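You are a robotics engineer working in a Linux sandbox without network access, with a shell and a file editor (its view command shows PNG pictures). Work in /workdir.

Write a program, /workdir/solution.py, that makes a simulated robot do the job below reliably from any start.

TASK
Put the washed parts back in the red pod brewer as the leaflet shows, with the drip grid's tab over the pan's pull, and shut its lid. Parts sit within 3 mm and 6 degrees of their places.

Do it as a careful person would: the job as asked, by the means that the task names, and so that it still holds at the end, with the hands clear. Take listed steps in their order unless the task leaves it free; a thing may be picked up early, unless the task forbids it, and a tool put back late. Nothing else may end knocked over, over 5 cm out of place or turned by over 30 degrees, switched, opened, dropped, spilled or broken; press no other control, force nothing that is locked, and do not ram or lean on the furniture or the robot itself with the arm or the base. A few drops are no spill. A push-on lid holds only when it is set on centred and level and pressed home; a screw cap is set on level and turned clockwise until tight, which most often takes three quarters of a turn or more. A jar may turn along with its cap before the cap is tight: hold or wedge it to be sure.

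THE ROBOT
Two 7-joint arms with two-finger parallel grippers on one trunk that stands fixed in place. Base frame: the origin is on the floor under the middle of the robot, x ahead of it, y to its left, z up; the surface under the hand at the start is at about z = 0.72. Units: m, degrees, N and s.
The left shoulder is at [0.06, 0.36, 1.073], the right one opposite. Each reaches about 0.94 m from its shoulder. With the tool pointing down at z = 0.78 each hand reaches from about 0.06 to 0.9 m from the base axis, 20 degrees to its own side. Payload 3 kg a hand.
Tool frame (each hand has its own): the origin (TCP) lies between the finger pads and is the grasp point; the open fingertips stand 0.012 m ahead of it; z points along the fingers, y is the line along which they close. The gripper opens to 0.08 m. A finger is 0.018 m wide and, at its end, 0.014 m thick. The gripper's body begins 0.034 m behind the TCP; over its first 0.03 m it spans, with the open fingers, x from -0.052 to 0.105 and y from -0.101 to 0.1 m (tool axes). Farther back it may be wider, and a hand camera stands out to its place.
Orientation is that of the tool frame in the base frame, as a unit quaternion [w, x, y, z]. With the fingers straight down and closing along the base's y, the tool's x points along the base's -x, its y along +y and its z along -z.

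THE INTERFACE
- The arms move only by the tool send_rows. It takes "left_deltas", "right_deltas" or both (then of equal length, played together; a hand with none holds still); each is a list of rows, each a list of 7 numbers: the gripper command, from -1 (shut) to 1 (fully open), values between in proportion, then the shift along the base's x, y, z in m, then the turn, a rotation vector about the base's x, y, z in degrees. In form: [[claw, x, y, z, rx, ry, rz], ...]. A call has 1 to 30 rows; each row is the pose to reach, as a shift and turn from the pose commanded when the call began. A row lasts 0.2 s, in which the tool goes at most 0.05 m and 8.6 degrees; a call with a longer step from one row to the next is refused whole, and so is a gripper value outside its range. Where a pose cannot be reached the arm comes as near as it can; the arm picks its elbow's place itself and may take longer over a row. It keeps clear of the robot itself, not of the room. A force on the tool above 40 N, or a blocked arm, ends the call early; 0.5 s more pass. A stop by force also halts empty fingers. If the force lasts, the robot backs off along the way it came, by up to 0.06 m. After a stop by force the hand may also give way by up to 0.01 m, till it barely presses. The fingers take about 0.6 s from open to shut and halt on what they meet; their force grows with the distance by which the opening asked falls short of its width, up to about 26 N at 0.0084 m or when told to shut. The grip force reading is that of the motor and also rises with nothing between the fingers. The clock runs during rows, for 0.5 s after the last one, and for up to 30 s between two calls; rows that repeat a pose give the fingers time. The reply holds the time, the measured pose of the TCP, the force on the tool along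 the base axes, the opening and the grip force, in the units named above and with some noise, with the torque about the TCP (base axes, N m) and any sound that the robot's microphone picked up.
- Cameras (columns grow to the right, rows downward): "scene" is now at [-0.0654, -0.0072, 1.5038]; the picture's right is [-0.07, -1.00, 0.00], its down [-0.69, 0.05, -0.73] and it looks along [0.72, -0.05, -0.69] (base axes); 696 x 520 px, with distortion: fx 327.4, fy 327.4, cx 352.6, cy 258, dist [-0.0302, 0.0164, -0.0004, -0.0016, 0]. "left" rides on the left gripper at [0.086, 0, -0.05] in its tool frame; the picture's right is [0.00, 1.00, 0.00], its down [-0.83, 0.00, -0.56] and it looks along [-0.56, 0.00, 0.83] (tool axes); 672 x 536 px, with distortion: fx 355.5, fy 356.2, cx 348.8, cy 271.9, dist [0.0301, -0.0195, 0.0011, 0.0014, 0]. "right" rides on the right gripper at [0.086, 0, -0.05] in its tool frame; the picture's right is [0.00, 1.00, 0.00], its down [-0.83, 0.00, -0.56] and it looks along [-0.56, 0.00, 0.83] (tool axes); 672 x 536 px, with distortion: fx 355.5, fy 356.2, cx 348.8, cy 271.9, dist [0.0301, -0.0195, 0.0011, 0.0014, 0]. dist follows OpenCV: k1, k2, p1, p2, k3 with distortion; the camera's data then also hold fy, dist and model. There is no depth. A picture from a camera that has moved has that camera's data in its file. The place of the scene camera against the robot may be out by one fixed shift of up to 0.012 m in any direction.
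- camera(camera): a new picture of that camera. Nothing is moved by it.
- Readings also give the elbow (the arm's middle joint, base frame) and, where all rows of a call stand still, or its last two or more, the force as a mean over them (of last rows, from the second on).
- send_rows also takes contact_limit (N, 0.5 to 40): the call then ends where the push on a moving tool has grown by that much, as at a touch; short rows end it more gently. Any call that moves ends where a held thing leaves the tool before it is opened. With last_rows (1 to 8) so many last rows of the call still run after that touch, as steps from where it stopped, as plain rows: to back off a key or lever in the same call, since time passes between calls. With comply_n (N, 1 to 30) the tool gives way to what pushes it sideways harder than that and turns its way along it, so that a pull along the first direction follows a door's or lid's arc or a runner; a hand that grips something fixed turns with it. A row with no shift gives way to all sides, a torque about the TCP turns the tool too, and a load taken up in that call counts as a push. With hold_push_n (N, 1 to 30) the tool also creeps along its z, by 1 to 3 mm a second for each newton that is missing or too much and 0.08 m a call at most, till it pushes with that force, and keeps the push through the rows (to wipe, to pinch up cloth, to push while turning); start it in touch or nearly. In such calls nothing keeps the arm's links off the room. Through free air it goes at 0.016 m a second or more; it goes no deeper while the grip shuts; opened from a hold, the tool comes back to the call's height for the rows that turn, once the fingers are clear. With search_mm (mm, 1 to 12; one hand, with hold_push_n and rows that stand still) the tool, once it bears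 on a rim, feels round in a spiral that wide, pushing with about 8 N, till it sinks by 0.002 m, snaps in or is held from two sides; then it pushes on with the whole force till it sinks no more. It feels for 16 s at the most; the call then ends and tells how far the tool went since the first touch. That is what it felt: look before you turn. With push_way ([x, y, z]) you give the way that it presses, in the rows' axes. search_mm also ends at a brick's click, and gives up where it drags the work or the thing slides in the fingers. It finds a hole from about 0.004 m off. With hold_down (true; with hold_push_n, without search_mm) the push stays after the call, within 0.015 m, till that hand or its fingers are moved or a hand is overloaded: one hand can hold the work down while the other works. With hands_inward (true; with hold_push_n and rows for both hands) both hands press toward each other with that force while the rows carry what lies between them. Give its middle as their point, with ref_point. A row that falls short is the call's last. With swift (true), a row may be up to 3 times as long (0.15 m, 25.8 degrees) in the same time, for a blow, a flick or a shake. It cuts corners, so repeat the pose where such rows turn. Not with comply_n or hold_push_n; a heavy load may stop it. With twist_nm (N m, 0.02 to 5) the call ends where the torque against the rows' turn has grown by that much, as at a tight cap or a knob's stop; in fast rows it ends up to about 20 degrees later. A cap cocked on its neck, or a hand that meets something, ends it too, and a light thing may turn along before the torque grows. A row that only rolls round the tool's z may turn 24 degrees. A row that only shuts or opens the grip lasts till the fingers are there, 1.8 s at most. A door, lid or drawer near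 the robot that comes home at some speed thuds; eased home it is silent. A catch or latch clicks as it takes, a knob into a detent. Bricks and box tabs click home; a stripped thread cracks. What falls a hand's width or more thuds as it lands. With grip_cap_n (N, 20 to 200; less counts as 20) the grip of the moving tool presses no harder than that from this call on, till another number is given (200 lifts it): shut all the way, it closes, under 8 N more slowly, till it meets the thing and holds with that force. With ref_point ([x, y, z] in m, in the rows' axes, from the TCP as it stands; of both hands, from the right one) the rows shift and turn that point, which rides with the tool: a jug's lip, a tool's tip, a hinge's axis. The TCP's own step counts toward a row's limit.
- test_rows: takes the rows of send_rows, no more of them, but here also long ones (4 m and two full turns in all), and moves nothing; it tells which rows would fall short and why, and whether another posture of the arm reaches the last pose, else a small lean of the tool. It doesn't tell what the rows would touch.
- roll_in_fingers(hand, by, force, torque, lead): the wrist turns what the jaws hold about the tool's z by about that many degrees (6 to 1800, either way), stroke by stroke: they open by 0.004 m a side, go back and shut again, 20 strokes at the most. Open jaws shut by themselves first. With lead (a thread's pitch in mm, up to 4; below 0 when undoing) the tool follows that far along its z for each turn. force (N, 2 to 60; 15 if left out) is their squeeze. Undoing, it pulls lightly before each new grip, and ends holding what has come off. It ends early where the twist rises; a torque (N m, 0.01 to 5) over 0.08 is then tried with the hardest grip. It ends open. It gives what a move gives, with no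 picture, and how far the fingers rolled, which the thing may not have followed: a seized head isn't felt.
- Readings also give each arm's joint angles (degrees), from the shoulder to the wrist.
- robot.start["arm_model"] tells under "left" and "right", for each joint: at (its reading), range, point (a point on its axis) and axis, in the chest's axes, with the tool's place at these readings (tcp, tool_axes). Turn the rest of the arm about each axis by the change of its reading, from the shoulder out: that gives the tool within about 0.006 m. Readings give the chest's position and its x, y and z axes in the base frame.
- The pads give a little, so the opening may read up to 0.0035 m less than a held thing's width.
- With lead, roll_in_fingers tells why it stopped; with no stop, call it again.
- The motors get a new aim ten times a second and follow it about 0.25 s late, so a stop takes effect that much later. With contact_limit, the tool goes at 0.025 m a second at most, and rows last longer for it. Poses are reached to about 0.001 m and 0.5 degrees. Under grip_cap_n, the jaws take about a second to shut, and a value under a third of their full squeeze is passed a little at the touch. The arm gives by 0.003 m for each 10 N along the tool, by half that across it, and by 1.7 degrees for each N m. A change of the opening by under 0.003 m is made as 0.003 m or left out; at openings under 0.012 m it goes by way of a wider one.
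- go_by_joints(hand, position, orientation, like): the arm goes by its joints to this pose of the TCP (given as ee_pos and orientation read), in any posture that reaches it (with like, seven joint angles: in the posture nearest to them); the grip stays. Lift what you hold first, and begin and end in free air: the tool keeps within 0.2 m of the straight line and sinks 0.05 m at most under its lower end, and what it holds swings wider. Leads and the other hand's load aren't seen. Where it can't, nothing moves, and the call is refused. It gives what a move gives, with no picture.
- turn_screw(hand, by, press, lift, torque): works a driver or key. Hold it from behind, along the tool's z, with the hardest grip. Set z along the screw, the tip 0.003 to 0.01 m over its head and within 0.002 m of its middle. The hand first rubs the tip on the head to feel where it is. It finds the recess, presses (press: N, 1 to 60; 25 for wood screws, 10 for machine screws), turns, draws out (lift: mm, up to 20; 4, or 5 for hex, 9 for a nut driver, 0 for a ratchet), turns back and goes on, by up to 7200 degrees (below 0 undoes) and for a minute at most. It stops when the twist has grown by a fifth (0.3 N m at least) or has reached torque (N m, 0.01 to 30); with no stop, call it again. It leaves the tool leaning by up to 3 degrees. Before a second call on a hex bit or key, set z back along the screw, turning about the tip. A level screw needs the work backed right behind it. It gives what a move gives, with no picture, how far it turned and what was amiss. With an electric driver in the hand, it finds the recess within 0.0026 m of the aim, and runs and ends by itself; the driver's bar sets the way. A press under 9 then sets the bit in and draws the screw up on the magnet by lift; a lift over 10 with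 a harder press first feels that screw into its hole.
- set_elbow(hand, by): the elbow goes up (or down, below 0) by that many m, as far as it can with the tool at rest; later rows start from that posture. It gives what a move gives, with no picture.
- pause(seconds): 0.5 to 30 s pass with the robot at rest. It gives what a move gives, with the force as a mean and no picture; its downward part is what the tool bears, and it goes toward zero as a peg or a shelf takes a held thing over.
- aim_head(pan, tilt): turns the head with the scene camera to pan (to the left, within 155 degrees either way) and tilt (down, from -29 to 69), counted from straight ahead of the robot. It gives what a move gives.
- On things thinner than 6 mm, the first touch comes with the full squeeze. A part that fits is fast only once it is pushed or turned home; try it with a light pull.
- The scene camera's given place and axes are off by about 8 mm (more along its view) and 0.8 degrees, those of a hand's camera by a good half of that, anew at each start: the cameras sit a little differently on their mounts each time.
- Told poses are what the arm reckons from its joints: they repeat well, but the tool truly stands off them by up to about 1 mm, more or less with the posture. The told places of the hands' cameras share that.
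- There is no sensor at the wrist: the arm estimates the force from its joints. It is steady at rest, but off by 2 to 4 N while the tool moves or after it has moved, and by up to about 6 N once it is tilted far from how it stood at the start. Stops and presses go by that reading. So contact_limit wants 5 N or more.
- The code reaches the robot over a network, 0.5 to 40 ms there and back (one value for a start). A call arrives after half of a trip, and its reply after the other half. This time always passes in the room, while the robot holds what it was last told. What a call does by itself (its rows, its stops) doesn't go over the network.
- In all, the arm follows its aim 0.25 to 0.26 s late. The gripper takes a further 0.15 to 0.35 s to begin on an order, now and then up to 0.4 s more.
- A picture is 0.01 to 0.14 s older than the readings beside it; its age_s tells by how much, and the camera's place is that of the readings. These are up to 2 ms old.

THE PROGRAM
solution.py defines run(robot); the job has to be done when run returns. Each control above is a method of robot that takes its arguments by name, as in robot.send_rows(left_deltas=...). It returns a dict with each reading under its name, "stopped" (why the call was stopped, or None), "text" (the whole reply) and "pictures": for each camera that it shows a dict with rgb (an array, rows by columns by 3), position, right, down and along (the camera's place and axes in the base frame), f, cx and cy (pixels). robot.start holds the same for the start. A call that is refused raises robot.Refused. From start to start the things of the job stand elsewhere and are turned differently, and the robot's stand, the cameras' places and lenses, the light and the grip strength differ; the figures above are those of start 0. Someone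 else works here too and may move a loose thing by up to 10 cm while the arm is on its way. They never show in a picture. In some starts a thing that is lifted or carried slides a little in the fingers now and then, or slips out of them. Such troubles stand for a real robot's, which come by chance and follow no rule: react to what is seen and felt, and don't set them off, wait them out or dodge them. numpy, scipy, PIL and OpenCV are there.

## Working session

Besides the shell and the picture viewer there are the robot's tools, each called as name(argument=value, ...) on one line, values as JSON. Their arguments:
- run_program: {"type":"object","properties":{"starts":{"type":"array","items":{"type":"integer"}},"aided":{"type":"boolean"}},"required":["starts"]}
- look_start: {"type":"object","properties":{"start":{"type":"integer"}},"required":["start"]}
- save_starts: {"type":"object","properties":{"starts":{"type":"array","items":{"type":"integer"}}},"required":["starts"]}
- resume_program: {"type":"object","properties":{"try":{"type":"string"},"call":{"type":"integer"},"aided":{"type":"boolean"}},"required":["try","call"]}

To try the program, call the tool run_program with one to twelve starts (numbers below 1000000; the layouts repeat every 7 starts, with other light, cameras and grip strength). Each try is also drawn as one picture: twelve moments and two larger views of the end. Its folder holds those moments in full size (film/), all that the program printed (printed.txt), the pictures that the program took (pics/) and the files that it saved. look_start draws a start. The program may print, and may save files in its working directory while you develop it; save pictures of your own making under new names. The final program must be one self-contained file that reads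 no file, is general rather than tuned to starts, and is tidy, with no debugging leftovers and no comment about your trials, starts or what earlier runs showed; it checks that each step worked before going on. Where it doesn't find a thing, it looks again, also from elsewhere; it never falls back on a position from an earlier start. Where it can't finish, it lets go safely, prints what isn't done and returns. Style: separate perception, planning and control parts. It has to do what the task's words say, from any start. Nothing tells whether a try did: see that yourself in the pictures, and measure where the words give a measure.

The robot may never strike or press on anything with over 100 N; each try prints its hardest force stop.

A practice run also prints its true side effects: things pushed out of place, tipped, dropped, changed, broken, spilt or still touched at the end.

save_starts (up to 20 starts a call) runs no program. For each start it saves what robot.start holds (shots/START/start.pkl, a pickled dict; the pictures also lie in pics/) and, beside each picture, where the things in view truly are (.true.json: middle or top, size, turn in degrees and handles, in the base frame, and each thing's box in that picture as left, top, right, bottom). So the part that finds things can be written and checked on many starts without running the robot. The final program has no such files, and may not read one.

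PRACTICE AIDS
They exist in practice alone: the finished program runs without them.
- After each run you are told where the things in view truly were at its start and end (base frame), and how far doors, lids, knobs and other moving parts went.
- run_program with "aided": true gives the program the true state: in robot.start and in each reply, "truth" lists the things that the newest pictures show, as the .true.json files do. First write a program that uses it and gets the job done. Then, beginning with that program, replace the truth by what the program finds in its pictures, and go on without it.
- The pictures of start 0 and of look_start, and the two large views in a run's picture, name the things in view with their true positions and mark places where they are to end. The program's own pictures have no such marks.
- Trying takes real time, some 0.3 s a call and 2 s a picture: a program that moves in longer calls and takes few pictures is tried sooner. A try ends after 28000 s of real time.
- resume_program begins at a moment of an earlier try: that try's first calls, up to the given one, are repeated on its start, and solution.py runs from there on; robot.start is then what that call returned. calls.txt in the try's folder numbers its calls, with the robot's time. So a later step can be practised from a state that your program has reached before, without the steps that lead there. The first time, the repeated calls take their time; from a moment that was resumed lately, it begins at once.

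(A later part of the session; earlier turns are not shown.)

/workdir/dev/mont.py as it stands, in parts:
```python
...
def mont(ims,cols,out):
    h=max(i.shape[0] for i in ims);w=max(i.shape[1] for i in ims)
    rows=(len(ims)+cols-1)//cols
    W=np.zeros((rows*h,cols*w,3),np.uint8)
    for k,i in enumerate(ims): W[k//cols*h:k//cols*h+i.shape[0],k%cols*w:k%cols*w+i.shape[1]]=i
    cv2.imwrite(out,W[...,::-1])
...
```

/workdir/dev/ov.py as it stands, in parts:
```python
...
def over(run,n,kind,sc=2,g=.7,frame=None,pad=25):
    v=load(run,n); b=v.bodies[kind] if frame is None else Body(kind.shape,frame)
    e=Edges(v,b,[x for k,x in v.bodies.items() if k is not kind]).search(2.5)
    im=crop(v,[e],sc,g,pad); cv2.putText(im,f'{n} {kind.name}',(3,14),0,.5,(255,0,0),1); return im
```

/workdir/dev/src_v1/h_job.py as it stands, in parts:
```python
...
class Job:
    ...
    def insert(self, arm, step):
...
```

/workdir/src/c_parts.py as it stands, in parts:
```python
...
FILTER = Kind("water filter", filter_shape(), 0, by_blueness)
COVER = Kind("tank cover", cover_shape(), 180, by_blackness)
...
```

```bash
cd /workdir && cat src/f_plan.py
```

```text
# ======================================================================================
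# Planning
# ======================================================================================

FINGERS_DOWN = turn("y", 180)
OUTWARD = {"left": 1, "right": -1}
YAWS = (0, -20, 20, -45, 45, -70, 70, -90, 90, -115, 115, -135, 135, -160, 160, 180)
SHOULDERS = {"left": np.array([0.06, 0.36, 1.073]), "right": np.array([0.06, -0.36, 1.073])}
WRIST_TURNS = {"left": (-150, 95), "right": (-95, 150)}     # headings, from the arm's own direction
WRIST_REACH = (0.25, 0.713)


def tool_pose(position, heading, lean):
    """Fingers down and leaning forward by `lean`, with the camera trailing behind `heading`."""
    return flat(*position, heading) @ turn("y", -lean) @ FINGERS_DOWN


def looking_at(target, distance, heading, lean):
    """The tool pose from which its camera has `target` in the middle of the picture."""
    camera = tool_pose((0, 0, 0), heading, lean) @ MOUNT
    return pose(target - distance * camera[:3, 2], camera[:3, :3]) @ inverse(MOUNT)


def bearing(side, tool):
    offset = tool[:3, 3] - SHOULDERS[side]
    return np.degrees(np.arctan2(offset[1], offset[0]))


def heading_of(side, tool):
    """The tool's heading, counted so that the wrist never has to pass its stop."""
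    middle = bearing(side, tool) + np.mean(WRIST_TURNS[side])
    return middle + wrap(np.degrees(np.arctan2(-tool[0, 1], tool[1, 1])) - middle)


def wrist_of(side, tool):
    axis, flange = tool[:3, 2], apply(tool, (0, 0, -0.207))
    toward = SHOULDERS[side] - flange
    return flange + 0.088 * unit(toward - dot(toward, axis) * axis)


def reachable(side, tool):
    stretch = np.linalg.norm(wrist_of(side, tool) - SHOULDERS[side])
    low, high = WRIST_TURNS[side]
    return WRIST_REACH[0] < stretch < WRIST_REACH[1] and low < heading_of(side, tool) - bearing(side, tool) < high


def between(side, start, end, shares):
    """Tool poses on the straight way, with the wrist turning the way round that it can."""
    first, last = heading_of(side, start), heading_of(side, end)
    leaning = (turn("z", -first) @ start)[:3, :3]
    change = Rotation.from_matrix((turn("z", -last) @ end)[:3, :3] @ leaning.T).as_rotvec()
    return [flat(*(start[:3, 3] + s * (end[:3, 3] - start[:3, 3])), first + s * (last - first))
            @ from_twist(np.r_[0, 0, 0, s * change]) @ pose(rotation=leaning) for s in shares]


def span(side, start, end):
    """The distance and the angle that the tool covers on the straight way."""
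    turned = heading_of(side, end) - heading_of(side, start)
    return gap_between(start, end)[0], abs(turned) + gap_between(turn("z", turned) @ start, end)[1]


def hand_shape(gap):
    shape = Shape(0.007)
    for sign in (1, -1):
        for width, inner, outer, z in ((0.009, 0, 0.014, (-0.008, 0.012)), (0.010, 0.004, 0.021, (-0.020, -0.008)),
                                       (0.011, 0.010, 0.027, (-0.034, -0.020))):
            shape.box(both(width), (sign * (gap / 2 + inner), sign * (gap / 2 + outer)), z, "robot")
    shape.box(both(0.021), both(0.102), (-0.125, -0.034), "robot")
    shape.box((-0.052, -0.02), both(0.018), (-0.085, -0.045), "robot")
    shape.box((0.02, 0.08), both(0.007), (-0.10, -0.065), "robot")          # camera bracket
    shape.box((0.072, 0.106), both(0.016), (-0.085, -0.050), "robot")       # camera
    shape.box(both(0.035), (0, 0.097), (-0.16, -0.112), "robot")
    return shape.cylinder(0.047, (-0.31, -0.105), "robot").done()


def nearest(body, other, horizon):
    """How near one body's edges come to another's solids, up to `horizon`."""
    points, radius = apply(inverse(other.frame) @ body.frame, body.shape.balls[0]), body.shape.balls[1]
    reach = (horizon + radius)[:, None]
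    close = ((points > other.shape.bounds[0] - reach) & (points < other.shape.bounds[1] + reach)).all(axis=1)
    return np.min(other.shape.distance(points[close]) - radius[close], initial=horizon)


def distance_between(a, b, horizon=0.03):
    return min(nearest(a, b, horizon), nearest(b, a, horizon))


class Space:
    """The room that one hand has, with what it carries (a body in the tool frame), among obstacles."""

    def __init__(self, side, gap, obstacles, table, load=None):
        self.side, self.obstacles, self.table = side, obstacles, table
        self.moving = [Body(hand_shape(gap), np.eye(4))] + ([load] if load else [])

    def room(self, tool):
        """The distance from the obstacles."""
        bodies = [Body(b.shape, tool @ b.frame) for b in self.moving]
        wrist = wrist_of(self.side, tool)
        return min([distance_between(b, obstacle) for b in bodies for obstacle in self.obstacles]
                   + [obstacle.distance([wrist])[0] - 0.08 for obstacle in self.obstacles], default=0.03)

    def clearance(self, tool):
        """The distance from the obstacles and the table; below zero out of reach."""
        if not reachable(self.side, tool):
            return -1.0
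        height = min(Body(b.shape, tool @ b.frame).lowest() + 0.003 for b in self.moving)
        height = min(height, wrist_of(self.side, tool)[2] - 0.08) - self.table
        return min(height, self.room(tool)) if height > 0 else height

    def way_is_clear(self, start, end, margin):
        distance, angle = span(self.side, start, end)
        shares = np.linspace(0, 1, int(distance / 0.015 + angle / 6) + 2)
        coarse_first = np.concatenate([shares[4::8], shares[::8], shares[2::4], shares[1::2]])
        return all(self.clearance(between(self.side, start, end, [s])[0]) >= margin for s in coarse_first)

    def route(self, start, goal, floor=0.0):
        """Waypoints of a short way to `goal` that crosses the table no lower than `floor`, or None."""
        margin = max(min(0.018, 0.8 * self.clearance(start), 0.8 * self.clearance(goal)), 0.001)
        heights = np.maximum(np.sort([start[2, 3], goal[2, 3]]), floor)
        options = []
        for height in (heights[0], *(heights[1] + np.array([0, 0.03, 0.06, 0.1, 0.15, 0.21, 0.28, 0.36]))):
            a, b = (shift(z=max(height - end[2, 3], 0)) @ end for end in (start, goal))
            ways = [[a, b]]
            for x, y, share in itertools.product((0, -0.06, -0.12, -0.2), (0, -0.08, 0.08), (0.1, 0.5, 0.9)):
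                ways.append([a, shift(x, y) @ between(self.side, a, b, [share])[0], b])
            for way in ways:
                way = [start, *way, goal]
                length = np.linalg.norm(np.diff([w[:3, 3] for w in way], axis=0), axis=1).sum()
                options.append((length + 0.03 * len(way), way))
        known = {}

        def leg_is_clear(a, b):
            key = a.tobytes() + b.tobytes()
            if key not in known:
                known[key] = np.allclose(a, b) or self.way_is_clear(a, b, margin)
            return known[key]

        for _, way in sorted(options, key=lambda option: option[0]):
            if all(leg_is_clear(a, b) for a, b in zip(way, way[1:])):
                return [b for a, b in zip(way, way[1:]) if not np.allclose(a, b)]
        return None


class Grip:
    """A way to hold a part: the tool's pose in the part's frame, and the width between the pads."""

    def __init__(self, tool, width, spare):
        self.tool, self.width, self.opening = tool, width, min(width + spare, 0.08)


def fan(point, headings, leans, width, spare=0.016):
    """Grips at one point of a part, the preferred ones first."""
    return [Grip(tool_pose(point, heading, lean), width, spare) for lean in leans for heading in headings]


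class Step:
    """One step of the leaflet.

    The part belongs at `place` in the frame of `parent`. It goes there along `way`, offsets from
    its place: it is carried to the first and lined up at the second. From `snug` above its place
    it may need a push, on the point `top` with the fingers `apart`. It is put in with one of
    `grips`; `other_grips` only serve to move it to where one of those can be had. The hand's
    own camera sees a held part of the `flat` sort edge-on, so the other hand's camera measures it.
    """

    def __init__(self, kind, side, parent, place, way, grips, other_grips, snug=0.0, top=None, apart=0.0, flat=False):
        self.kind, self.side, self.parent, self.place, self.way = kind, side, parent, shift(*place), way
        self.grips, self.other_grips = grips, other_grips
        self.snug, self.top, self.apart, self.flat = snug, top, apart, flat


ANY_LEAN = (0, 15, -15, 30, -30, 45, -45)
STEPS = [
    Step(PAN, "left", BREWER, (-0.0538, 0, 0.012),
         [(-0.04, 0, 0.027), (-0.04, 0, 0.015), (-0.04, 0, 0.0005), (0.001, 0, 0.0003)],
         fan((-0.069, 0, 0.0175), [0], (18, 12, 24), 0.031),
         fan((-0.069, 0, 0.0175), [0, 180], ANY_LEAN, 0.031)
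         + fan((0, 0.045, 0.022), (90, -90), ANY_LEAN, 0.004, 0.02)
         + fan((0, -0.045, 0.022), (90, -90), ANY_LEAN, 0.004, 0.02), flat=True),
    Step(GRID, "left", PAN, (0, 0, 0.021), [(-0.015, 0, 0.02), (0, 0, 0.009), (0, 0, -0.001)],
         fan((-0.048, 0, 0.0195), [0], (28, 25), 0.032),
         fan((-0.048, 0, 0.0185), (90, -90), ANY_LEAN, 0.005) + fan((-0.048, 0, 0.0195), (0, 180), ANY_LEAN, 0.032),
         flat=True),
    Step(TANK, "right", BREWER, (0.040, -0.0936, 0.012), [(0, 0, 0.03), (0, 0, 0.018), (0, 0, -0.001)],
         fan((-0.0504, 0, 0.146), [90], (15, 20, 12), 0.003, 0.024),
         fan((0, 0, 0.146), [0], ANY_LEAN, 0.054) + fan((-0.0504, 0, 0.146), (90, -90), ANY_LEAN[:5], 0.003, 0.024)),
    Step(FILTER, "right", TANK, (0, 0, 0.004), [(0, 0, 0.178), (0, 0, 0.166), (0, 0, 0.06), (0, 0, 0.003)],
         fan((0, 0, 0.139), [90], (15, 12, 18), 0.020),
         fan((0, 0, 0.139), [90], ANY_LEAN, 0.020), 0.007, (0, 0, 0.1461)),
    Step(COVER, "right", TANK, (0, 0, 0.1532), [(0, 0, 0.024), (0, 0, 0.012), (0, 0, -0.001)],
         fan((0, 0, 0.0285), [90], (18, 24, 30), 0.047),
         fan((0, 0, 0.0285), [90], ANY_LEAN, 0.047) + fan((0, 0, 0.027), [0], ANY_LEAN, 0.011), 0.004, (0, 0, 0.027)),
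    Step(HOLDER, "left", BREWER, (-0.0351, 0, 0.1482), [(0, 0, 0.069), (0, 0, 0.057), (0, 0, 0.008)],
         fan((0, 0, 0.060), [0], (15, 20), 0.051),
         fan((0, 0, 0.055), [0], ANY_LEAN, 0.051), 0.012, (0, 0, 0.0641), 0.036),
]
STEP_OF = {step.kind: step for step in STEPS}
STAND_OFF = 0.055


def backed(tool, distance):
    return tool @ shift(z=-distance)


def equivalents(kind, frame):
    """The frames that describe the same part in the same place."""
    return [frame @ turn("z", a) for a in np.arange(0, 360, kind.period or 15)]


def room_for(side, grip, frame, obstacles, table):
    """The clearance of the open hand on its way to a grip."""
    space, tool = Space(side, grip.opening, obstacles, table), frame @ grip.tool
    room = np.inf
    for distance in (0, STAND_OFF, STAND_OFF / 2):
        room = min(room, space.clearance(backed(tool, distance)) if room > 0 else room)
    return room


def feasible_grips(side, kind, frame, grips, obstacles, table):
    """The grips that the hand has room for, as (grip, part frame), the best ones first."""
    options = []
    for (rank, grip), same in itertools.product(enumerate(grips), equivalents(kind, frame)):
        room = room_for(side, grip, same, obstacles, table)
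        if room > 0.004:
            awkward = abs(heading_of(side, same @ grip.tool) - yaw_of(grips[0].tool @ FINGERS_DOWN) / 2)
            options.append((min(room, 0.012) - 0.002 * rank / len(grips) - 2e-5 * awkward, grip, same))
    return [option[1:] for option in sorted(options, key=lambda option: -option[0])]


def free_spots(side, brewer, obstacles, table):
    """Places beside the brewer to set a part down, the roomiest first."""
    spots = np.array([(max(brewer[0, 3], 0.68) + x, brewer[1, 3] + OUTWARD[side] * y, table + 0.01)
                      for x in (0, -0.04, 0.04, 0.08) for y in (0.26, 0.22, 0.30, 0.34, 0.38, 0.18)])
    room = np.min([b.distance(spots) for b in obstacles], axis=0)
    return [spots[i] - 0.01 * UP for i in np.argsort(-np.minimum(room, 0.14), kind="stable")]


def setting_down(step, side, grip, scene):
    """An upright pose at which `grip` can leave the part for a grip that puts it in, or None."""
    obstacles = scene.bodies(step.kind)
    for spot, yaw in itertools.product(free_spots(step.side, scene.brewer, obstacles, scene.table)[:6], YAWS):
        frame = flat(*spot, yaw)
        if (reachable(side, frame @ grip.tool)
                and min(distance_between(Body(step.kind.shape, frame), b) for b in obstacles) > 0.02
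                and room_for(side, grip, frame, obstacles, scene.table) > 0.004
                and feasible_grips(step.side, step.kind, frame, step.grips[:1], obstacles, scene.table)):
            return frame
    return None


class Transfer:
    """A hand's grip on a part at `frame`, and where it sets the part down (None: in its place)."""

    def __init__(self, kind, side, grip, frame, stop=None):
        self.kind, self.side, self.grip, self.frame, self.stop = kind, side, grip, frame, stop
        self.tool = frame @ grip.tool


def plan_setting_aside(step, scene):
    frame, obstacles = scene.loose[step.kind], scene.bodies(step.kind)
    for side in sorted(OUTWARD, key=lambda name: name != step.side):
        for grip, same in feasible_grips(side, step.kind, frame, step.other_grips, obstacles, scene.table)[:12]:
            stop = setting_down(step, side, grip, scene)
            if stop is not None:
                return Transfer(step.kind, side, grip, same, stop)
    return None


def plan_clearing(scene, step, grip, frames):
    """Sets aside a loose part that the hand would meet with the step's part at any of `frames`."""
    tools = [backed(frame @ grip.tool, distance) for frame in frames for distance in (0, STAND_OFF / 2, STAND_OFF)]
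    for other in STEPS:
        if other is not step and other.kind in scene.loose:
            obstacle = Body(other.kind.shape, scene.loose[other.kind])
            space = Space(step.side, grip.opening, [obstacle], scene.table, Body(step.kind.shape, inverse(grip.tool)))
            if min(space.room(tool) for tool in tools) < 0.004:
                return plan_setting_aside(other, scene)
    return None


def plan_transfer(step, scene):
    """The next move for a step: to clear its way, to put its part in, or to get a better grip on it."""
    clearing = plan_clearing(scene, step, step.grips[0], [scene.place(step, offset) for offset in step.way])
    if clearing:
        return clearing
    kind, frame = step.kind, scene.loose[step.kind]
    for grip, same in feasible_grips(step.side, kind, frame, step.grips, scene.bodies(kind), scene.table):
        return Transfer(kind, step.side, grip, same)
    aside = plan_setting_aside(step, scene)
    if aside:
        return aside
    fixed = scene.bodies(*scene.loose)
    options = feasible_grips(step.side, kind, frame, step.grips + step.other_grips, fixed, scene.table)
    return next(filter(None, (plan_clearing(scene, step, grip, [same]) for grip, same in options)), None)


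def side_view(scene):
    """The right hand's pose for watching the pan and the grid go in."""
    return looking_at(apply(scene.brewer, (-0.075, 0, 0.04)), 0.39, yaw_of(scene.brewer) + 82, 20)


def lid_tool(scene, angle):
    """The tool pose that holds the lid's handle by its sides, with the lid open by `angle`."""
    handle = apply(HINGE @ turn("y", angle), (-0.111, 0, 0.001))
    return scene.brewer @ tool_pose(handle, 0, np.interp(angle, (0, LID_OPEN), (45, 15)))
```

```bash
cd /workdir && cat src/g_control.py src/h_job.py
```

```text
# ======================================================================================
# Control
# ======================================================================================

class Trouble(Exception):
    """Something did not go as planned."""


class Load:
    """A part in the fingers: its pose in the tool frame as gripped, and as last measured."""

    def __init__(self, kind, grip, hold):
        self.kind, self.grip, self.gripped, self.hold = kind, grip, hold, hold


class Arm:
    """One arm with its gripper and camera."""

    def __init__(self, robot, side):
        self.robot, self.side = robot, side
        self.calibration, self.load = Calibration(), None
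        self._read(robot.start)
        self.claw = float(np.clip(self.gap / 0.04 - 1, -1, 1))

    def _read(self, reply):
        w, x, y, z = reply[f"{self.side}_orientation"]
        self.tool = pose(reply[f"{self.side}_ee_pos"], Rotation.from_quat([x, y, z, w]).as_matrix())
        self.gap = reply[f"{self.side}_finger_gap"]
        self.force = np.array(reply[f"{self.side}_contact_force"])
        return reply

    def _send(self, poses, **limits):
        """Plays tool poses as rows; returns why the call stopped, if it did."""
        rows = []
        for target in poses:
            turned = Rotation.from_matrix(target[:3, :3] @ self.tool[:3, :3].T).as_rotvec(degrees=True)
            rows.append([float(v) for v in (self.claw, *(target[:3, 3] - self.tool[:3, 3]), *turned)])
        try:
            stopped = self._read(self.robot.send_rows(**{f"{self.side}_deltas": rows}, **limits))["stopped"]
        except self.robot.Refused as refusal:
            raise Trouble(f"a move was refused: {refusal}") from None
        if self.load and ("left the tool" in (stopped or "") or not self.holds(self.load.grip.width)):
            name, self.load = self.load.kind.name, None
            raise Trouble(f"the {name} slipped out of the fingers")
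        return stopped

    def hand(self):
        return Body(hand_shape(self.gap), self.tool)

    def holds(self, width):
        return max(width - 0.004, 0.001) < self.gap < width + 0.006

    def look(self):
        picture = self.robot.camera(camera=self.side)["pictures"][self.side]
        view = View(picture, self.gap, self.calibration)
        self.tool = view.tool
        return view

    def set_opening(self, width):
        self.claw = float(np.clip(width / 0.04 - 1, -1, 1))
        self._send([self.tool] * 4)

    def move(self, target, pace=1.0):
        """Goes straight through free air, easing in and out."""
        for _ in range(3):
            distance, angle = span(self.side, self.tool, target)
            count = int(max(distance / 0.028, angle / 5) / pace) + 2
            if count > 28:
                self.move(between(self.side, self.tool, target, [0.5])[0], pace)
                return self.move(target, pace)
            shares = (1 - np.cos(np.linspace(0, np.pi, count + 1)[1:])) / 2
            stopped = self._send(between(self.side, self.tool, target, [*shares, 1]))
            if stopped:
                raise Trouble(f"the {self.side} arm stopped: {stopped}")
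            distance, angle = gap_between(self.tool, target)
            if distance < 0.003 and angle < 1.5:
                return None
        raise Trouble(f"the {self.side} arm fell short")

    def follow(self, poses, limit):
        """Goes slowly through poses that lie close together; returns whether it met something."""
        return bool(self._send(list(poses) + [poses[-1]], contact_limit=limit))

    def feel(self, offset, limit=6.0):
        """Shifts slowly by `offset`, slowest at the end; returns whether it met something."""
        length = np.linalg.norm(offset)
        count = int(np.clip(length / 0.0028, 2, 28))
        shares = 1 - np.linspace(1, 0, count + 1)[1:] ** 1.4
        return self.follow([pose(np.asarray(offset) * share) @ self.tool for share in shares], limit)

    def press(self, direction, force):
        """From a touch, pushes with `force` for two seconds."""
        self._send([self.tool] * 10, hold_push_n=force, push_way=[float(v) for v in direction])


# ======================================================================================
# The job
# ======================================================================================

CROSSING = 0.19
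PARKING = (0.44, 0.40, 1.08, -30, 0)
LOOKOUTS = ((0.58, 0.26, 1.09, 0, -8), (0.60, 0.40, 1.06, -15, 0), (0.70, 0.26, 1.10, -45, -5), (0.52, 0.10, 1.12, 0, -14))
NUDGES = [(0, 0), (0, 0)] + [(r * np.cos(a), r * np.sin(a)) for r, first in ((0.0012, 0), (0.002, np.pi / 4))
                             for a in first + np.array([0, 2, 1, 3]) * np.pi / 2]


def lookout(side, x, y, z, heading, lean):
    return tool_pose((x, y * OUTWARD[side], z), heading * OUTWARD[side], lean)


class Job:
    def __init__(self, robot):
        self.arms = {side: Arm(robot, side) for side in OUTWARD}
        self.scene = Scene()

    # Getting about

    def other(self, arm):
        return next(other for other in self.arms.values() if other is not arm)

    def space(self, arm):
        load = Body(arm.load.kind.shape, arm.load.hold) if arm.load else None
        return Space(arm.side, arm.gap, [*self.scene.bodies(), self.other(arm).hand()], self.scene.table, load)

    def travel(self, arm, goal):
        """An empty hand crosses the table above the tallest part, wherever that may be by now."""
        space = self.space(arm)
        if space.clearance(arm.tool) < 0.002:
            ways_out = [backed(arm.tool, 0.025), shift(z=0.025) @ arm.tool, shift(x=-0.025, z=0.005) @ arm.tool]
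            arm.move(max(ways_out, key=space.clearance), 0.4)
        low = arm.load or np.linalg.norm((goal - arm.tool)[:2, 3]) < 0.04
        way = space.route(arm.tool, goal, 0.0 if low else self.scene.table + CROSSING)
        if way is None:
            raise Trouble(f"the {arm.side} arm has no free way")
        for waypoint in way:
            arm.move(waypoint, 0.7 if arm.load else 1.0)

    def park(self, arm, post=None):
        post = lookout(arm.side, *PARKING) if post is None else post
        if gap_between(arm.tool, post)[0] > 0.01:
            self.travel(arm, post)

    def take_turn(self, side, post=None):
        """Returns this side's arm, with the other one parked or at `post`."""
        arm = self.arms[side]
        if post is not None and arm.tool[1, 3] * OUTWARD[side] < 0 and arm.tool[2, 3] > 0.9:
            self.park(arm)
        self.park(self.other(arm), post)
        return arm

    # Finding things

    def survey(self, side):
        """Finds the brewer, and calibrates the hand's camera on it from several sides."""
        arm, scene = self.take_turn(side), self.scene
        arm.set_opening(0.08)
        self.travel(arm, lookout(side, *LOOKOUTS[0]))
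        views = [arm.look()]
        if scene.brewer is None:
            quality, scene.brewer = find_on_table(views[0], BREWER, scene.table, [], ((0.58, 0.86), (-0.2, 0.16)))
            print('brewer', quality)
        for distance, heading, lean in ((0.33, -80, 8), (0.30, -45, 28), (0.33, 0, 12), (0.40, -25, -8)):
            heading = yaw_of(scene.brewer) + heading * OUTWARD[side]
            self.travel(arm, looking_at(apply(scene.brewer, (0, 0, 0.11)), distance, heading, lean))
            views.append(arm.look())
        brewer = Body(BREWER.shape, scene.brewer)
        unknown = Unknown(brewer, spread((0.02, 0.02, 0.003), (0.1, 0.1, 5)))
        fit(views, [unknown], scene.bodies(BREWER), (18, 12, 8, 5, 3, 2.5), arm.calibration)
        scene.brewer, scene.table = brewer.frame, brewer.frame[2, 3]
        print('calib', [round(support([v], brewer, scene.bodies(BREWER)), 2) for v in views], np.round(to_twist(arm.calibration.error) * F, 2), round(arm.calibration.bleed, 2))
        for step in STEPS:
            if step.side == side:
                scene.spot(views[0], step.kind, (TABLE_AREA[0], sorted((0.0, 0.52 * OUTWARD[side]))))

    def search(self, step):
        """Looks for a part from one lookout after the other."""
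        for side in sorted(OUTWARD, key=lambda name: name != step.side):
            arm = self.take_turn(side)
            arm.set_opening(0.08)
            for place in LOOKOUTS:
                self.travel(arm, lookout(side, *place))
                view = arm.look()
                self.scene.review(view, step.kind)
                if self.scene.spot(view, step.kind, TABLE_AREA):
                    return
        raise Trouble(f"the {step.kind.name} is nowhere to be seen")

    def still_there(self, arm, kind, tolerance):
        """Measures the part that the hand is about to take; returns whether it is where it was."""
        before, view = self.scene.loose[kind], arm.look()
        self.scene.review(view, kind)
        if not self.scene.follow(view, kind):
            del self.scene.loose[kind]
            raise Trouble(f"the {kind.name} is no longer where it was")
        distance, angle = gap_between(before, self.scene.loose[kind])
        return distance < tolerance and angle < 6

    # Handling parts

    def pick(self, arm, transfer):
        scene, kind, grip = self.scene, transfer.kind, transfer.grip
        scene.loose[kind] = transfer.frame
        above = backed(transfer.tool, STAND_OFF)
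        self.travel(arm, shift(z=max(scene.table + CROSSING - above[2, 3], 0.03)) @ above)
        arm.set_opening(grip.opening)
        if not self.still_there(arm, kind, 0.01):
            raise Trouble(f"the {kind.name} has been moved")
        self.travel(arm, backed(scene.loose[kind] @ grip.tool, STAND_OFF))
        if not self.still_there(arm, kind, 0.005):
            raise Trouble(f"the {kind.name} has been moved")
        tool = scene.loose[kind] @ grip.tool
        arm.move(backed(tool, 0.028))
        if arm.feel(tool[:3, 3] - arm.tool[:3, 3]):
            raise Trouble(f"the fingers met something at the {kind.name}")
        arm.set_opening(0)
        print('gap', arm.gap, grip.width)
        if not arm.holds(grip.width):
            arm.set_opening(grip.opening)
            raise Trouble(f"the fingers missed the {kind.name}")
        hold = inverse(arm.tool) @ scene.loose.pop(kind)
        arm.load = Load(kind, grip, shift(y=-(hold @ grip.tool)[1, 3]) @ hold)
        arm.move(shift(z=0.02) @ arm.tool, 0.5)

    def measure(self, arm):
        """Measures the held part against the brewer in a new picture; returns the part's pose."""
        load, scene = arm.load, self.scene
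        kind, scenery = load.kind, scene.bodies()
        if STEP_OF[kind].flat:
            view = self.other(arm).look()
            scenery.append(arm.hand())
            scene.tie_to_brewer(view, [arm.hand(), Body(kind.shape, arm.tool @ load.hold)])
        else:
            view = arm.look()
            scene.tie_brewer_to(view, [Body(kind.shape, arm.tool @ load.hold)])
        quality, frame = fitted([view], kind, arm.tool @ load.gripped, AS_GRIPPED, scenery, arm.tool)
        q0 = quality
        if quality < 0.75:
            better, slid = find_in_fingers(view, kind, arm.tool, load.gripped, scenery)
            if better > max(quality + 0.15, 0.6):
                quality, frame, load.gripped = better, slid, inverse(arm.tool) @ slid
        if quality > 0.5:
            load.hold = inverse(arm.tool) @ frame
        print('held', round(q0, 2), round(quality, 2), 'hold', np.round(to_twist(load.hold @ load.grip.tool) * F, 1), 'at', np.round(to_twist(inverse(scene.place(STEP_OF[kind])) @ arm.tool @ load.hold) * F, 1), TRUTH(kind, arm.tool @ load.hold))
        return arm.tool @ load.hold

    def let_go(self, arm):
        """Opens the fingers and draws back; returns the pose in which the part was left."""
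        load, arm.load = arm.load, None
        frame = arm.tool @ load.hold
        arm.set_opening(load.grip.opening - 0.003)
        arm.move(backed(arm.tool, STAND_OFF), 0.5)
        return frame

    def set_down(self, arm, frame):
        kind = arm.load.kind
        self.travel(arm, shift(z=0.02) @ frame @ inverse(arm.load.hold))
        if not STEP_OF[kind].flat:
            self.measure(arm)
        arm.move(shift(z=0.012) @ frame @ inverse(arm.load.hold))
        arm.feel(-0.0125 * UP)
        self.let_go(arm)
        self.scene.loose[kind] = frame

    def line_up(self, arm, step, offset):
        """Brings the held part to an offset from its place, by sight."""
        for _ in range(4):
            frame = self.measure(arm)
            goal = self.scene.place(step, offset)
            error = to_twist(inverse(goal) @ frame)
            askew = np.degrees(np.linalg.norm(error[3:] if step.kind.period else error[3:5])) > 0.5
            if not askew and np.linalg.norm(error[:2]) < 0.0005 and abs(error[2]) < 0.002:
                return
            self.check_hold(arm, step)
            arm.move(goal @ inverse(arm.load.hold) if askew else pose(goal[:3, 3] - frame[:3, 3]) @ arm.tool, 0.5)

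    def check_hold(self, arm, step):
        """Makes sure that the hand still fits to the brewer, as the part now sits in the fingers."""
        space = Space(arm.side, arm.gap, self.scene.bodies(), self.scene.table)
        if min(space.clearance(self.scene.place(step, o) @ inverse(arm.load.hold)) for o in step.way[1:]) < 0.0005:
            raise Trouble(f"the {step.kind.name} has turned too far in the fingers")

    def put_in(self, arm, step):
        self.check_hold(arm, step)
        self.travel(arm, self.scene.place(step, step.way[0]) @ inverse(arm.load.hold))
        for nudge in NUDGES:
            way = np.array(step.way[1:]) + (*nudge, 0)
            self.line_up(arm, step, way[0])
            trail = []
            for offset in way[1:]:
                trail.append(arm.tool)
                met = arm.feel(self.scene.place(step, offset)[:3, 3] - (arm.tool @ arm.load.hold)[:3, 3])
                error = to_twist(inverse(self.scene.place(step)) @ self.measure(arm))
                print('stage', offset * 1e3, met, arm.force, np.round(error * F, 1))
                if met:
                    break
            if (np.linalg.norm(error[:2]) < 0.003 and error[2] < step.snug + 0.0015
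                    and np.degrees(np.linalg.norm(error[3:5])) < 2.5):
                self.let_go(arm)
                self.scene.seated[step.kind] = inverse(self.scene.brewer) @ self.scene.place(step)
                return
            for waypoint in reversed(trail):
                arm.move(waypoint, 0.3)
        raise Trouble(f"the {step.kind.name} does not go in")

    def tamp(self, arm, step):
        """Pushes a part home with the fingertips; returns how far above its place it stays."""
        tips = step.grips[0].tool[:3, :3]
        edge = np.array([0.009, 0, 0.012])
        tool = self.scene.place(step) @ pose(step.top - tips @ edge, tips)
        arm.set_opening(step.apart)
        arm.move(shift(z=step.snug + 0.008) @ tool)
        arm.feel(-(step.snug + 0.010) * UP)
        print('tamp touch', (arm.tool[2, 3] - tool[2, 3]) * 1e3, arm.force)
        for force in (12, 20, 30):
            arm.press(-UP, force)
            excess = arm.tool[2, 3] - tool[2, 3]
            print('tamp', force, excess * 1e3, arm.force)
        arm.move(shift(z=0.015) @ arm.tool, 0.5)
        arm.move(backed(arm.tool, 0.03))
        arm.set_opening(0.06)

    def confirm(self, arm, step):
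        kind, scene = step.kind, self.scene
        views, scenery = [arm.look()], scene.bodies(kind)
        scene.tie_brewer_to(views[0])
        if step.flat:
            views.append(self.other(arm).look())
            scene.tie_to_brewer(views[1], [arm.hand()])
        quality, frame = fitted(views, kind, self.scene.place(step), ANYHOW, scenery)
        print('placed', kind.name, round(quality, 2), np.round(to_twist(inverse(self.scene.place(step)) @ frame) * F, 1), TRUTH(kind, frame))
        quality, frame = fitted(views, kind, self.scene.place(step), IN_PLACE, scenery)
        print('   flat', round(quality, 2), np.round(to_twist(inverse(self.scene.place(step)) @ frame) * F, 1))
        scene.seated[kind] = inverse(scene.brewer) @ frame

    def attempt(self, step):
        if step.kind not in self.scene.loose:
            self.search(step)
        transfer = plan_transfer(step, self.scene)
        if transfer is None:
            del self.scene.loose[step.kind]
            raise Trouble(f"no hand can get at the {step.kind.name}")
        arm = self.take_turn(transfer.side, side_view(self.scene) if step.flat and transfer.stop is None else None)
        self.pick(arm, transfer)
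        if transfer.stop is not None:
            return self.set_down(arm, transfer.stop)
        self.put_in(arm, step)
        if step.top:
            self.tamp(arm, step)
        self.confirm(arm, step)

    def empty_hands(self):
        for arm in [arm for arm in self.arms.values() if arm.load]:
            load = arm.load
            for hold in (load.hold, inverse(load.grip.tool)):
                stop = setting_down(STEP_OF[load.kind], arm.side, Grip(inverse(hold), load.grip.width, 0.016), self.scene)
                if stop is not None:
                    load.hold = hold
                    return self.set_down(arm, stop)
            raise Trouble(f"there is no room to set the {load.kind.name} down")

    def shut_lid(self):
        arm, scene = self.take_turn("left"), self.scene
        tool = lid_tool(scene, scene.lid)
        self.travel(arm, backed(tool, 0.04))
        arm.set_opening(0.06)
        arm.look()
        arm.move(backed(tool, 0.025))
        print('met', arm.feel(tool[:3, 3] - arm.tool[:3, 3]))
        arm.set_opening(0)
        print('lid gap', arm.gap, arm.force)
        arm.look()
        for a, b in ((105, 90), (90, 70), (70, 45), (45, 20), (20, 10), (10, 5), (5, 2), (2, 0)):
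            met = arm.follow([lid_tool(scene, x) for x in np.linspace(a, b, int((a - b) / 2) + 2)[1:]], 25)
            print('lid', b, met, arm.force, arm.gap, np.round(to_twist(inverse(lid_tool(scene, b)) @ arm.tool) * F, 1))
        arm.look()
        for force in (10, 20, 30):
            arm.press(-UP, force)
            print('lid press', force, arm.force, np.round((arm.tool - lid_tool(scene, 0))[:3, 3] * 1e3, 1))
        arm.set_opening(0.06)
        arm.move(backed(arm.tool, 0.05))
        scene.lid = 0
        arm.look()
        self.travel(arm, looking_at(apply(scene.brewer, (-0.04, 0, 0.2)), 0.22, yaw_of(scene.brewer) - 80, 30))
        arm.look()

    def run(self):
        for arm in self.arms.values():
            arm.move(shift(z=max(0, 1.09 - arm.tool[2, 3])) @ arm.tool)
        self.survey("right")
        self.survey("left")
        for step in STEPS:
            for _ in range(7):
                try:
                    self.empty_hands()
                    self.attempt(step)
                except Trouble as trouble:
                    print('TROUBLE', step.kind.name, trouble)
                    if 'nowhere' in str(trouble):
                        break
                if step.kind in self.scene.seated:
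                    break
            if step.kind not in self.scene.seated:
                break
        else:
            self.shut_lid()
        for arm in self.arms.values():
            self.park(arm)


def run(robot):
    Job(robot).run()
```

```bash
cd /workdir && cat dev/hook.py dev/build.sh dev/ov.py dev/core.py dev/mont.py dev/fittank.py dev/x1.py; grep -n -A45 'v47' runs/012_start0/printed.txt | cut -c1-250
```

```text
# ---- development only ----
import pickle as _pk, builtins as _bi, time as _tm
np.set_printoptions(suppress=True, linewidth=200, precision=2)
F=np.array([1e3]*3+[57.296]*3)
_n=[0]; _look=Arm.look; _JOB=[None]; _init=Job.__init__; _T=[0]
_TR={}
def _newinit(self,robot):
    cam=robot.camera
    def camera(**k):
        r=cam(**k); _TR.clear(); _TR.update({t['name']:t for t in r.get('truth',[])}); return r
    robot.camera=camera
    _init(self,robot); _JOB[0]=self
def TRUTH(kind,frame):
    t=[t for n,t in _TR.items() if n.endswith(kind.name)]
    if not t: return ''
    c=apply(frame,kind.middle)
    return f"ERR {np.round((c-t[0]['centre'])*1e3,1)} tilt {tilt_of(frame):.1f}/{t[0].get('tilt')}"

Job.__init__=_newinit
def _newlook(self):
    v=_look(self); _n[0]+=1; J=_JOB[0]; S=J.scene
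    B={k.name:S.frame(k) for k in ([BREWER,LID,*S.seated,*S.loose] if S.brewer is not None else [])}
    for a in J.arms.values():
        if a.load: B[a.load.kind.name]=a.tool@a.load.hold
    _pk.dump(dict(rgb=np.round(v.rgb*255).astype(np.uint8),position=v.told[:3,3],right=v.told[:3,0],down=v.told[:3,1],along=v.told[:3,2],f=v.focal[0],fy=v.focal[1],cx=v.centre[0],cy=v.centre[1],dist=v.lens,gap=self.gap,side=self.side,error=self.calibration.error,bleed=self.calibration.bleed,table=S.table,bodies=B,seated=[k.name for k in S.seated],load=self.load and self.load.kind.name,truth=dict(_TR),hand=(J.other(self).gap,J.other(self).tool)),open(f'v{_n[0]:03d}.pkl','wb'))
    _bi.print(f'[v{_n[0]} t={_T[0]:.0f}]',end=' '); return v
Arm.look=_newlook
_rd=Arm._read
def _newread(self,reply):
    _T[0]=reply['time_s']
    if reply.get('stopped') and 'as much as was asked' not in str(reply['stopped']) : _bi.print('<<stop',_T[0],reply['stopped'][:110],'at',np.round(reply[self.side+'_ee_pos'],3).tolist(),'>>')
    snd=[l for l in reply.get('text','').split('\n') if 'sound' in l or 'heard' in l]
    if snd: _bi.print('<<',_T[0],snd,'>>')
    return _rd(self,reply)
Arm._read=_newread
def _wrap(name,show):
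    f=globals()[name]
    def g(*a,**k):
        t=_tm.process_time(); r=f(*a,**k); show(r,_tm.process_time()-t,*a,**k); return r
    globals()[name]=g
def _fr(f): return None if f is None else f'({f[0,3]:.4f},{f[1,3]:.4f},{f[2,3]:.4f}) yaw {yaw_of(f):.1f} tilt {tilt_of(f):.0f}'
_wrap('find_on_table',lambda r,t,v,k,*a,**kw:_bi.print(f'find {k.name} {r[0]:.2f} {_fr(r[1])} {t:.1f}s'))
_wrap('plan_transfer',lambda r,t,step,scene:_bi.print(f'\nPLAN {step.kind.name} at {_fr(scene.loose[step.kind])}:',r and (r.kind.name,r.side,f'w {r.grip.width} heading {heading_of(r.side,r.tool):.0f} lean {180-tilt_of(r.tool):.0f} stop',_fr(r.stop)),f'{t:.1f}s'))
_follow=Scene.follow
def _newfollow(self,view,kind):
    b=self.loose[kind]; r=_follow(self,view,kind)
    _bi.print('follow',kind.name,r,f'{support([view],Body(kind.shape,self.loose[kind]),self.bodies(kind)):.2f}',np.round(to_twist(inverse(b)@self.loose[kind])*F,1)[[0,1,2,5]]); return r
Scene.follow=_newfollow
cd /workdir; cat src/[a-y]_*.py > solution.py; [ "$1" = final ] || cat dev/hook.py $1 >> solution.py; python3 -m py_compile solution.py; rm -rf __pycache__
"""python3 dev/ov.py RUN cols scale half kind1,kind2 n1 n2 ... : overlays of the state saved with the NEXT view's bodies if suffix +"""
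import sys; sys.path.insert(0,'/workdir/dev')
from core import *
BY={k.name:k for k in (BREWER,PAN,GRID,TANK,FILTER,COVER,HOLDER,LID)}
def load(run,n):
    d=pickle.load(open(f'{run}/v{int(n):03d}.pkl','rb')); c=Calibration(); c.error,c.bleed=d['error'],d['bleed']
    v=View(d,d['gap'],c); v.d=d; v.bodies={BY[k]:Body(BY[k].shape,f) for k,f in d['bodies'].items()}; return v
F=np.array([1e3]*3+[57.296]*3)
np.set_printoptions(suppress=True,linewidth=200,precision=2)
def crop(v,es,sc=2,g=.7,pad=25):
    im=draw(v,es,sc,g,0); P=(np.array(v.rgb.shape[1::-1])-1-np.vstack([e.pixel for e in es]))*sc
    if not len(P): return im[::2,::2].copy()
    x0,y0=np.maximum(P.min(0)-pad*sc,0).astype(int); x1,y1=(P.max(0)+pad*sc).astype(int)
    return im[y0:y1,x0:x1].copy()
def over(run,n,kind,sc=2,g=.7,frame=None,pad=25):
    v=load(run,n); b=v.bodies[kind] if frame is None else Body(kind.shape,frame)
    e=Edges(v,b,[x for k,x in v.bodies.items() if k is not kind]).search(2.5)
    im=crop(v,[e],sc,g,pad); cv2.putText(im,f'{n} {kind.name}',(3,14),0,.5,(255,0,0),1); return im
import sys,glob,pickle,json,os,time
sys.path.insert(0,'/workdir/dev')
for f in sorted(glob.glob('/workdir/src/[a-y]_*.py')): exec(compile(open(f).read(),f,'exec'))
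from mont import mont,gam
KINDS={'red pod brewer':BREWER,'pod holder':HOLDER,'slim water tank':TANK,'water filter':FILTER,'tank cover':COVER,'black drip pan':PAN,'drip grid':GRID}
OFF={BREWER:(0,.036),PAN:(.0125,0)}
F=np.array([1e3]*3+[57.296]*3)
def true_frames(things):
    things=things["things"] if isinstance(things,dict) else things
    return {KINDS[t['name']]:flat(*t['centre'][:2],t['foot_top_z'][0],t['yaw']+90)@shift(*OFF.get(KINDS[t['name']],(0,0))) for t in things if t['name'] in KINDS}
def draw(view,edges,sc=2,g=.7,h=260):
    im=cv2.resize(gam((view.rgb*255).astype(np.uint8),g),None,fx=sc,fy=sc,interpolation=cv2.INTER_CUBIC)
    for e in edges:
        for i,p in enumerate(e.pixel):
            q=(p+.5)*sc-.5; ok=e.found[i] and abs(e.offset[i])<1
            cv2.circle(im,tuple(np.round(q*8).astype(int)),10,(0,255,0) if ok else ((255,255,0) if e.found[i] else (255,0,255)),-1,cv2.LINE_AA,3)
    if h:
        P=np.vstack([e.pixel for e in edges]); c=(P.min(0)+P.max(0))/2*sc
        c=np.clip(c,h,np.array(im.shape[1::-1])-h).astype(int); im=im[c[1]-h:c[1]+h,c[0]-h:c[0]+h]
    return np.ascontiguousarray(im[::-1,::-1])
import sys,pickle,cv2,numpy as np
def load(f): return pickle.load(open(f,'rb'))
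def gam(im,g=0.6): return (255*(im/255.)**g).astype(np.uint8)
def mont(ims,cols,out):
    h=max(i.shape[0] for i in ims);w=max(i.shape[1] for i in ims)
    rows=(len(ims)+cols-1)//cols
    W=np.zeros((rows*h,cols*w,3),np.uint8)
    for k,i in enumerate(ims): W[k//cols*h:k//cols*h+i.shape[0],k%cols*w:k%cols*w+i.shape[1]]=i
    cv2.imwrite(out,W[...,::-1])
if __name__=='__main__':
    d=sys.argv[1]; cols=int(sys.argv[2]); half=int(sys.argv[3]); sc=float(sys.argv[4]); g=float(sys.argv[5])
    ims=[]
    for n in sys.argv[6:]:
        try: im=load(f'{d}/{n}.pkl')['rgb']
        except FileNotFoundError: continue
        im=im[max(0,272-half):272+half,max(0,349-half):349+half][::-1,::-1]
        im=cv2.resize(gam(im,g),None,fx=sc,fy=sc,interpolation=cv2.INTER_CUBIC); cv2.putText(im,n,(3,14),0,.5,(255,0,0),1); ims.append(im)
    mont(ims,cols,'/workdir/dev/m.png')
import sys; sys.path.insert(0,'/workdir/dev')
from ov import *
run='/workdir/runs/008_start1'
def mk(p):
    hx,hy,h,b,tb=p/1e3
    s=Shape().box_edges(both(hx),both(hy),(0,h),b,tb).walls(both(hx),both(hy),(0,h),.003,'glass',False)
    return s.box(both(hx),both(hy),(0,.004),'glass',outline=False).done()
G=[]
V={n:load(run,n) for n in (8,9,10,11,12,21,27,28,29,32,33,34,35,36)}
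for v in V.values(): v.calibration=V[12].calibration
br=V[21].bodies[BREWER]; lid=Body(LID.shape,br.frame@HINGE@turn('y',105)); pan=Body(PAN.shape,br.frame@shift(-.0538,0,.012))
G=[([V[12],V[21],V[11]],flat(.8618,-.385,.72,-3.2),[br,lid]),([V[n] for n in (27,32,33,34,35,36)],br.frame@shift(.04,-.0936,.012),[br,lid,pan])]
def ev(p,show=False):
    s=mk(p); c=0;n=0
    for vs,fr,sc in G:
        b=Body(s,fr.copy()); fit(vs,[Unknown(b,spread((.005,.005,.00003),(.01,.01,5)))],sc,(4,2.5))
        es=[Edges(v,b,sc).search(2.5) for v in vs]
        o=np.concatenate([np.where(e.found,e.offset,3) for e in es]); c+=np.sum(np.log(1+(o/.4)**2)); n+=len(o)
        if show: print(to_twist(inverse(fr)@b.frame)*F,[round(support([v],b,sc),2) for v in vs]); ims.extend(draw(v,[e],1,.8,0) for v,e in zip(vs,es))
    return c/n
p=np.array([51.9,27,160,4,1.5]); ims=[]
best=ev(p); print(best)
for st in (1,.5,.25):
    for it in range(2):
        for i in range(5):
            for d in (st,-st):
                q=p.copy(); q[i]+=d*(2 if i>2 else .5)
                if q[i]<0: continue
                c=ev(q)
                if c<best: best,p=c,q; break
    print(p,best)
ev(p,True); mont(ims,3,'/workdir/dev/m.png')
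def run(robot):
    arm=Arm(robot,'right'); arm.claw=-1
    def tr(r): return [(t['name'][-6:],t['centre'],t.get('tilt')) for t in r.get('truth',[]) if t['name'] in('water filter','slim water tank')]
    print(robot.start.keys()); print(arm.tool[:3,3],arm.gap,arm.force)
    r=robot.camera(camera='right'); print(r.keys(),tr(r))
    goal=arm.tool.copy()
    for i in range(14):
        r=robot.send_rows(right_deltas=[[-1,0,0,-0.0005,0,0,0],[-1,0,0,-0.001,0,0,0],[-1,0,0,-0.001,0,0,0],[-1,0,0,-0.001,0,0,0]])
        arm._read(r); print(i,np.round((arm.tool[:3,3]-goal[:3,3])*1e3,2),arm.force,r['stopped'],tr(robot.camera(camera='right')))
        if r['stopped'] or arm.force[2]>32: break
    print(r['text'])
68:[v47 t=239] (brewer 0.89 [ 0.  -0.1 -0.4]) held 0.7 0.7 hold [-0.5  0.4 -0.4 -0.4  0.   1.2] at [ -2.1  -0.  178.8   0.2   0.5  -1.1] ERR [ 0.  -1.3  0.5] tilt 0.0/1
69-[v48 t=241] (brewer 0.99 [ 0.3 -0.1 -0.1]) held 0.71 0.86 hold [ 1.3  0.3  4.1 -0.8 -1.6  0.4] at [ -0.5   3.1 161.    1.5   0.4   1.2] ERR [ 0.6 -0.6 -4.4] tilt 1.4/1
70-[v49 t=243] (brewer 0.92 [-0.1  0.4  0.2]) held 0.85 0.85 hold [ 1.4  0.3  3.9 -0.8 -1.6  0.4] at [  0.6  -0.4 166.6  -0.1  -0.3  -0.3] ERR [ 0.1 -0.9 -3.7] tilt 0.0/2
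71-[v50 t=244] (brewer 0.93 [-0.   0.1 -0.1]) held 0.86 0.86 hold [ 1.5  0.3  3.9 -0.8 -1.6  0.4] at [ -0.2  -0.3 165.8  -0.1  -0.3  -0.3] ERR [ 0.5 -1.  -3.7] tilt 0.0/2
72-[v51 t=250] (brewer 0.76 [-0.4 -0.4 -0. ]) held 0.79 0.79 hold [ 1.3  0.3  4.1 -0.8 -1.6  0.3] at [ 0.5  0.2 59.5 -0.1 -0.4 -0.2] ERR [-0.1 -0.4 -3.9] tilt 0.0/2
73-stage [ 0.  0. 60.] False [-1.9 -0.3 -0.7] [ 0.1 -0.1 59.6 -0.2 -0.3 -0.3]
74-[v52 t=255] (brewer 0.44 [-0.1 -0.1 -0.2]) held 0.0 0.0 hold [ 1.3  0.3  4.1 -0.8 -1.6  0.3] at [-0.3  1.5  3.3  0.2 -0.3 -0.2] ERR [ 0.  -0.5 -4.2] tilt 0.0/2
75-stage [0. 0. 3.] False [-1.1  0.6  0. ] [-0.3  1.5  3.3  0.2 -0.3 -0.2]
76-tamp touch 0.6001241343419617 [-1.2 -0.7  4.6]
77-tamp 12 -0.29987586565805024 [-0.9 -2.8 12.2]
78-tamp 20 -0.19987586565806126 [-3.8 -3.3 19.5]
79-tamp 30 -0.19987586565806126 [-4.3 -3.7 28.4]
80-[v53 t=278] (brewer 0.72 [-0.   0.1  0.2]) placed water filter 0.65 [ 0.   1.  -1.3 -0.8 -0.1 -0. ] ERR [-0.7  0.4 -0.5] tilt 0.9/1
81-   flat 0.65 [-0.2  0.8  0.  -0.  -0.  -0. ]
82-
83-PLAN tank cover at (0.7843,-0.2467,0.7208) yaw -72.4 tilt 0: ('tank cover', 'right', 'w 0.047 heading 18 lean 18 stop', None) 0.1s
84-[v54 t=285] follow tank cover True 1.00 [-0.1  0.1 -0.4  0. ]
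85-[v55 t=287] find tank cover 0.64 (0.7834,-0.2468,0.7202) yaw -72.3 tilt 0 0.7s
86-follow tank cover False 0.66 [0. 0. 0. 0.]
87-TROUBLE tank cover the tank cover is no longer where it was
88-[v56 t=294] find tank cover 1.00 (0.7845,-0.2470,0.7204) yaw -72.4 tilt 0 1.5s
89-
90-PLAN tank cover at (0.7845,-0.2470,0.7204) yaw -72.4 tilt 0: ('tank cover', 'right', 'w 0.047 heading 18 lean 18 stop', None) 0.1s
91-[v57 t=300] follow tank cover True 1.00 [-0.3  0.2 -0.1  0. ]
92-[v58 t=302] find tank cover 0.64 (0.7833,-0.2468,0.7203) yaw -72.3 tilt 0 0.8s
93-follow tank cover False 0.69 [0. 0. 0. 0.]
94-TROUBLE tank cover the tank cover is no longer where it was
95-[v59 t=310] find tank cover 1.00 (0.7842,-0.2470,0.7203) yaw -72.4 tilt 0 1.6s
96-
97-PLAN tank cover at (0.7842,-0.2470,0.7203) yaw -72.4 tilt 0: ('tank cover', 'right', 'w 0.047 heading 18 lean 18 stop', None) 0.1s
98-[v60 t=316] follow tank cover True 1.00 [-0.4  0.3 -0.1 -0. ]
99-[v61 t=318] find tank cover 0.64 (0.7833,-0.2467,0.7205) yaw -72.3 tilt 0 0.8s
100-follow tank cover False 0.65 [0. 0. 0. 0.]
101-TROUBLE tank cover the tank cover is no longer where it was
102-[v62 t=325] find tank cover 1.00 (0.7841,-0.2472,0.7203) yaw -72.4 tilt 0 1.5s
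103-
104-PLAN tank cover at (0.7841,-0.2472,0.7203) yaw -72.4 tilt 0: ('tank cover', 'right', 'w 0.047 heading 18 lean 18 stop', None) 0.1s
105-[v63 t=332] follow tank cover True 1.00 [-0.4  0.4  0.   0. ]
106-[v64 t=333] find tank cover 0.64 (0.7834,-0.2467,0.7202) yaw -72.3 tilt 0 0.8s
107-follow tank cover False 0.51 [0. 0. 0. 0.]
108-TROUBLE tank cover the tank cover is no longer where it was
109-[v65 t=341] find tank cover 1.00 (0.7843,-0.2472,0.7203) yaw -72.4 tilt 0 1.5s
110-
111-PLAN tank cover at (0.7843,-0.2472,0.7203) yaw -72.4 tilt 0: ('tank cover', 'right', 'w 0.047 heading 18 lean 18 stop', None) 0.1s
112-[v66 t=347] follow tank cover True 1.00 [-0.6  0.6 -0.   0.1]
113-[v67 t=349] find tank cover 0.61 (0.7832,-0.2468,0.7205) yaw -72.4 tilt 0 0.8s
```

```bash
cd /workdir && cat > dev/t1.py <<'E'
import sys; sys.path.insert(0,'/workdir/dev')
from ov import *
run='/workdir/runs/012_start0'
mont([over(run,58,COVER,3,.5),over(run,57,COVER,4,.5),over(run,48,FILTER,3,.7),over(run,53,FILTER,3,.7)],2,'/workdir/dev/m.png')
E
python3 dev/t1.py
```

```text
(no output)
```

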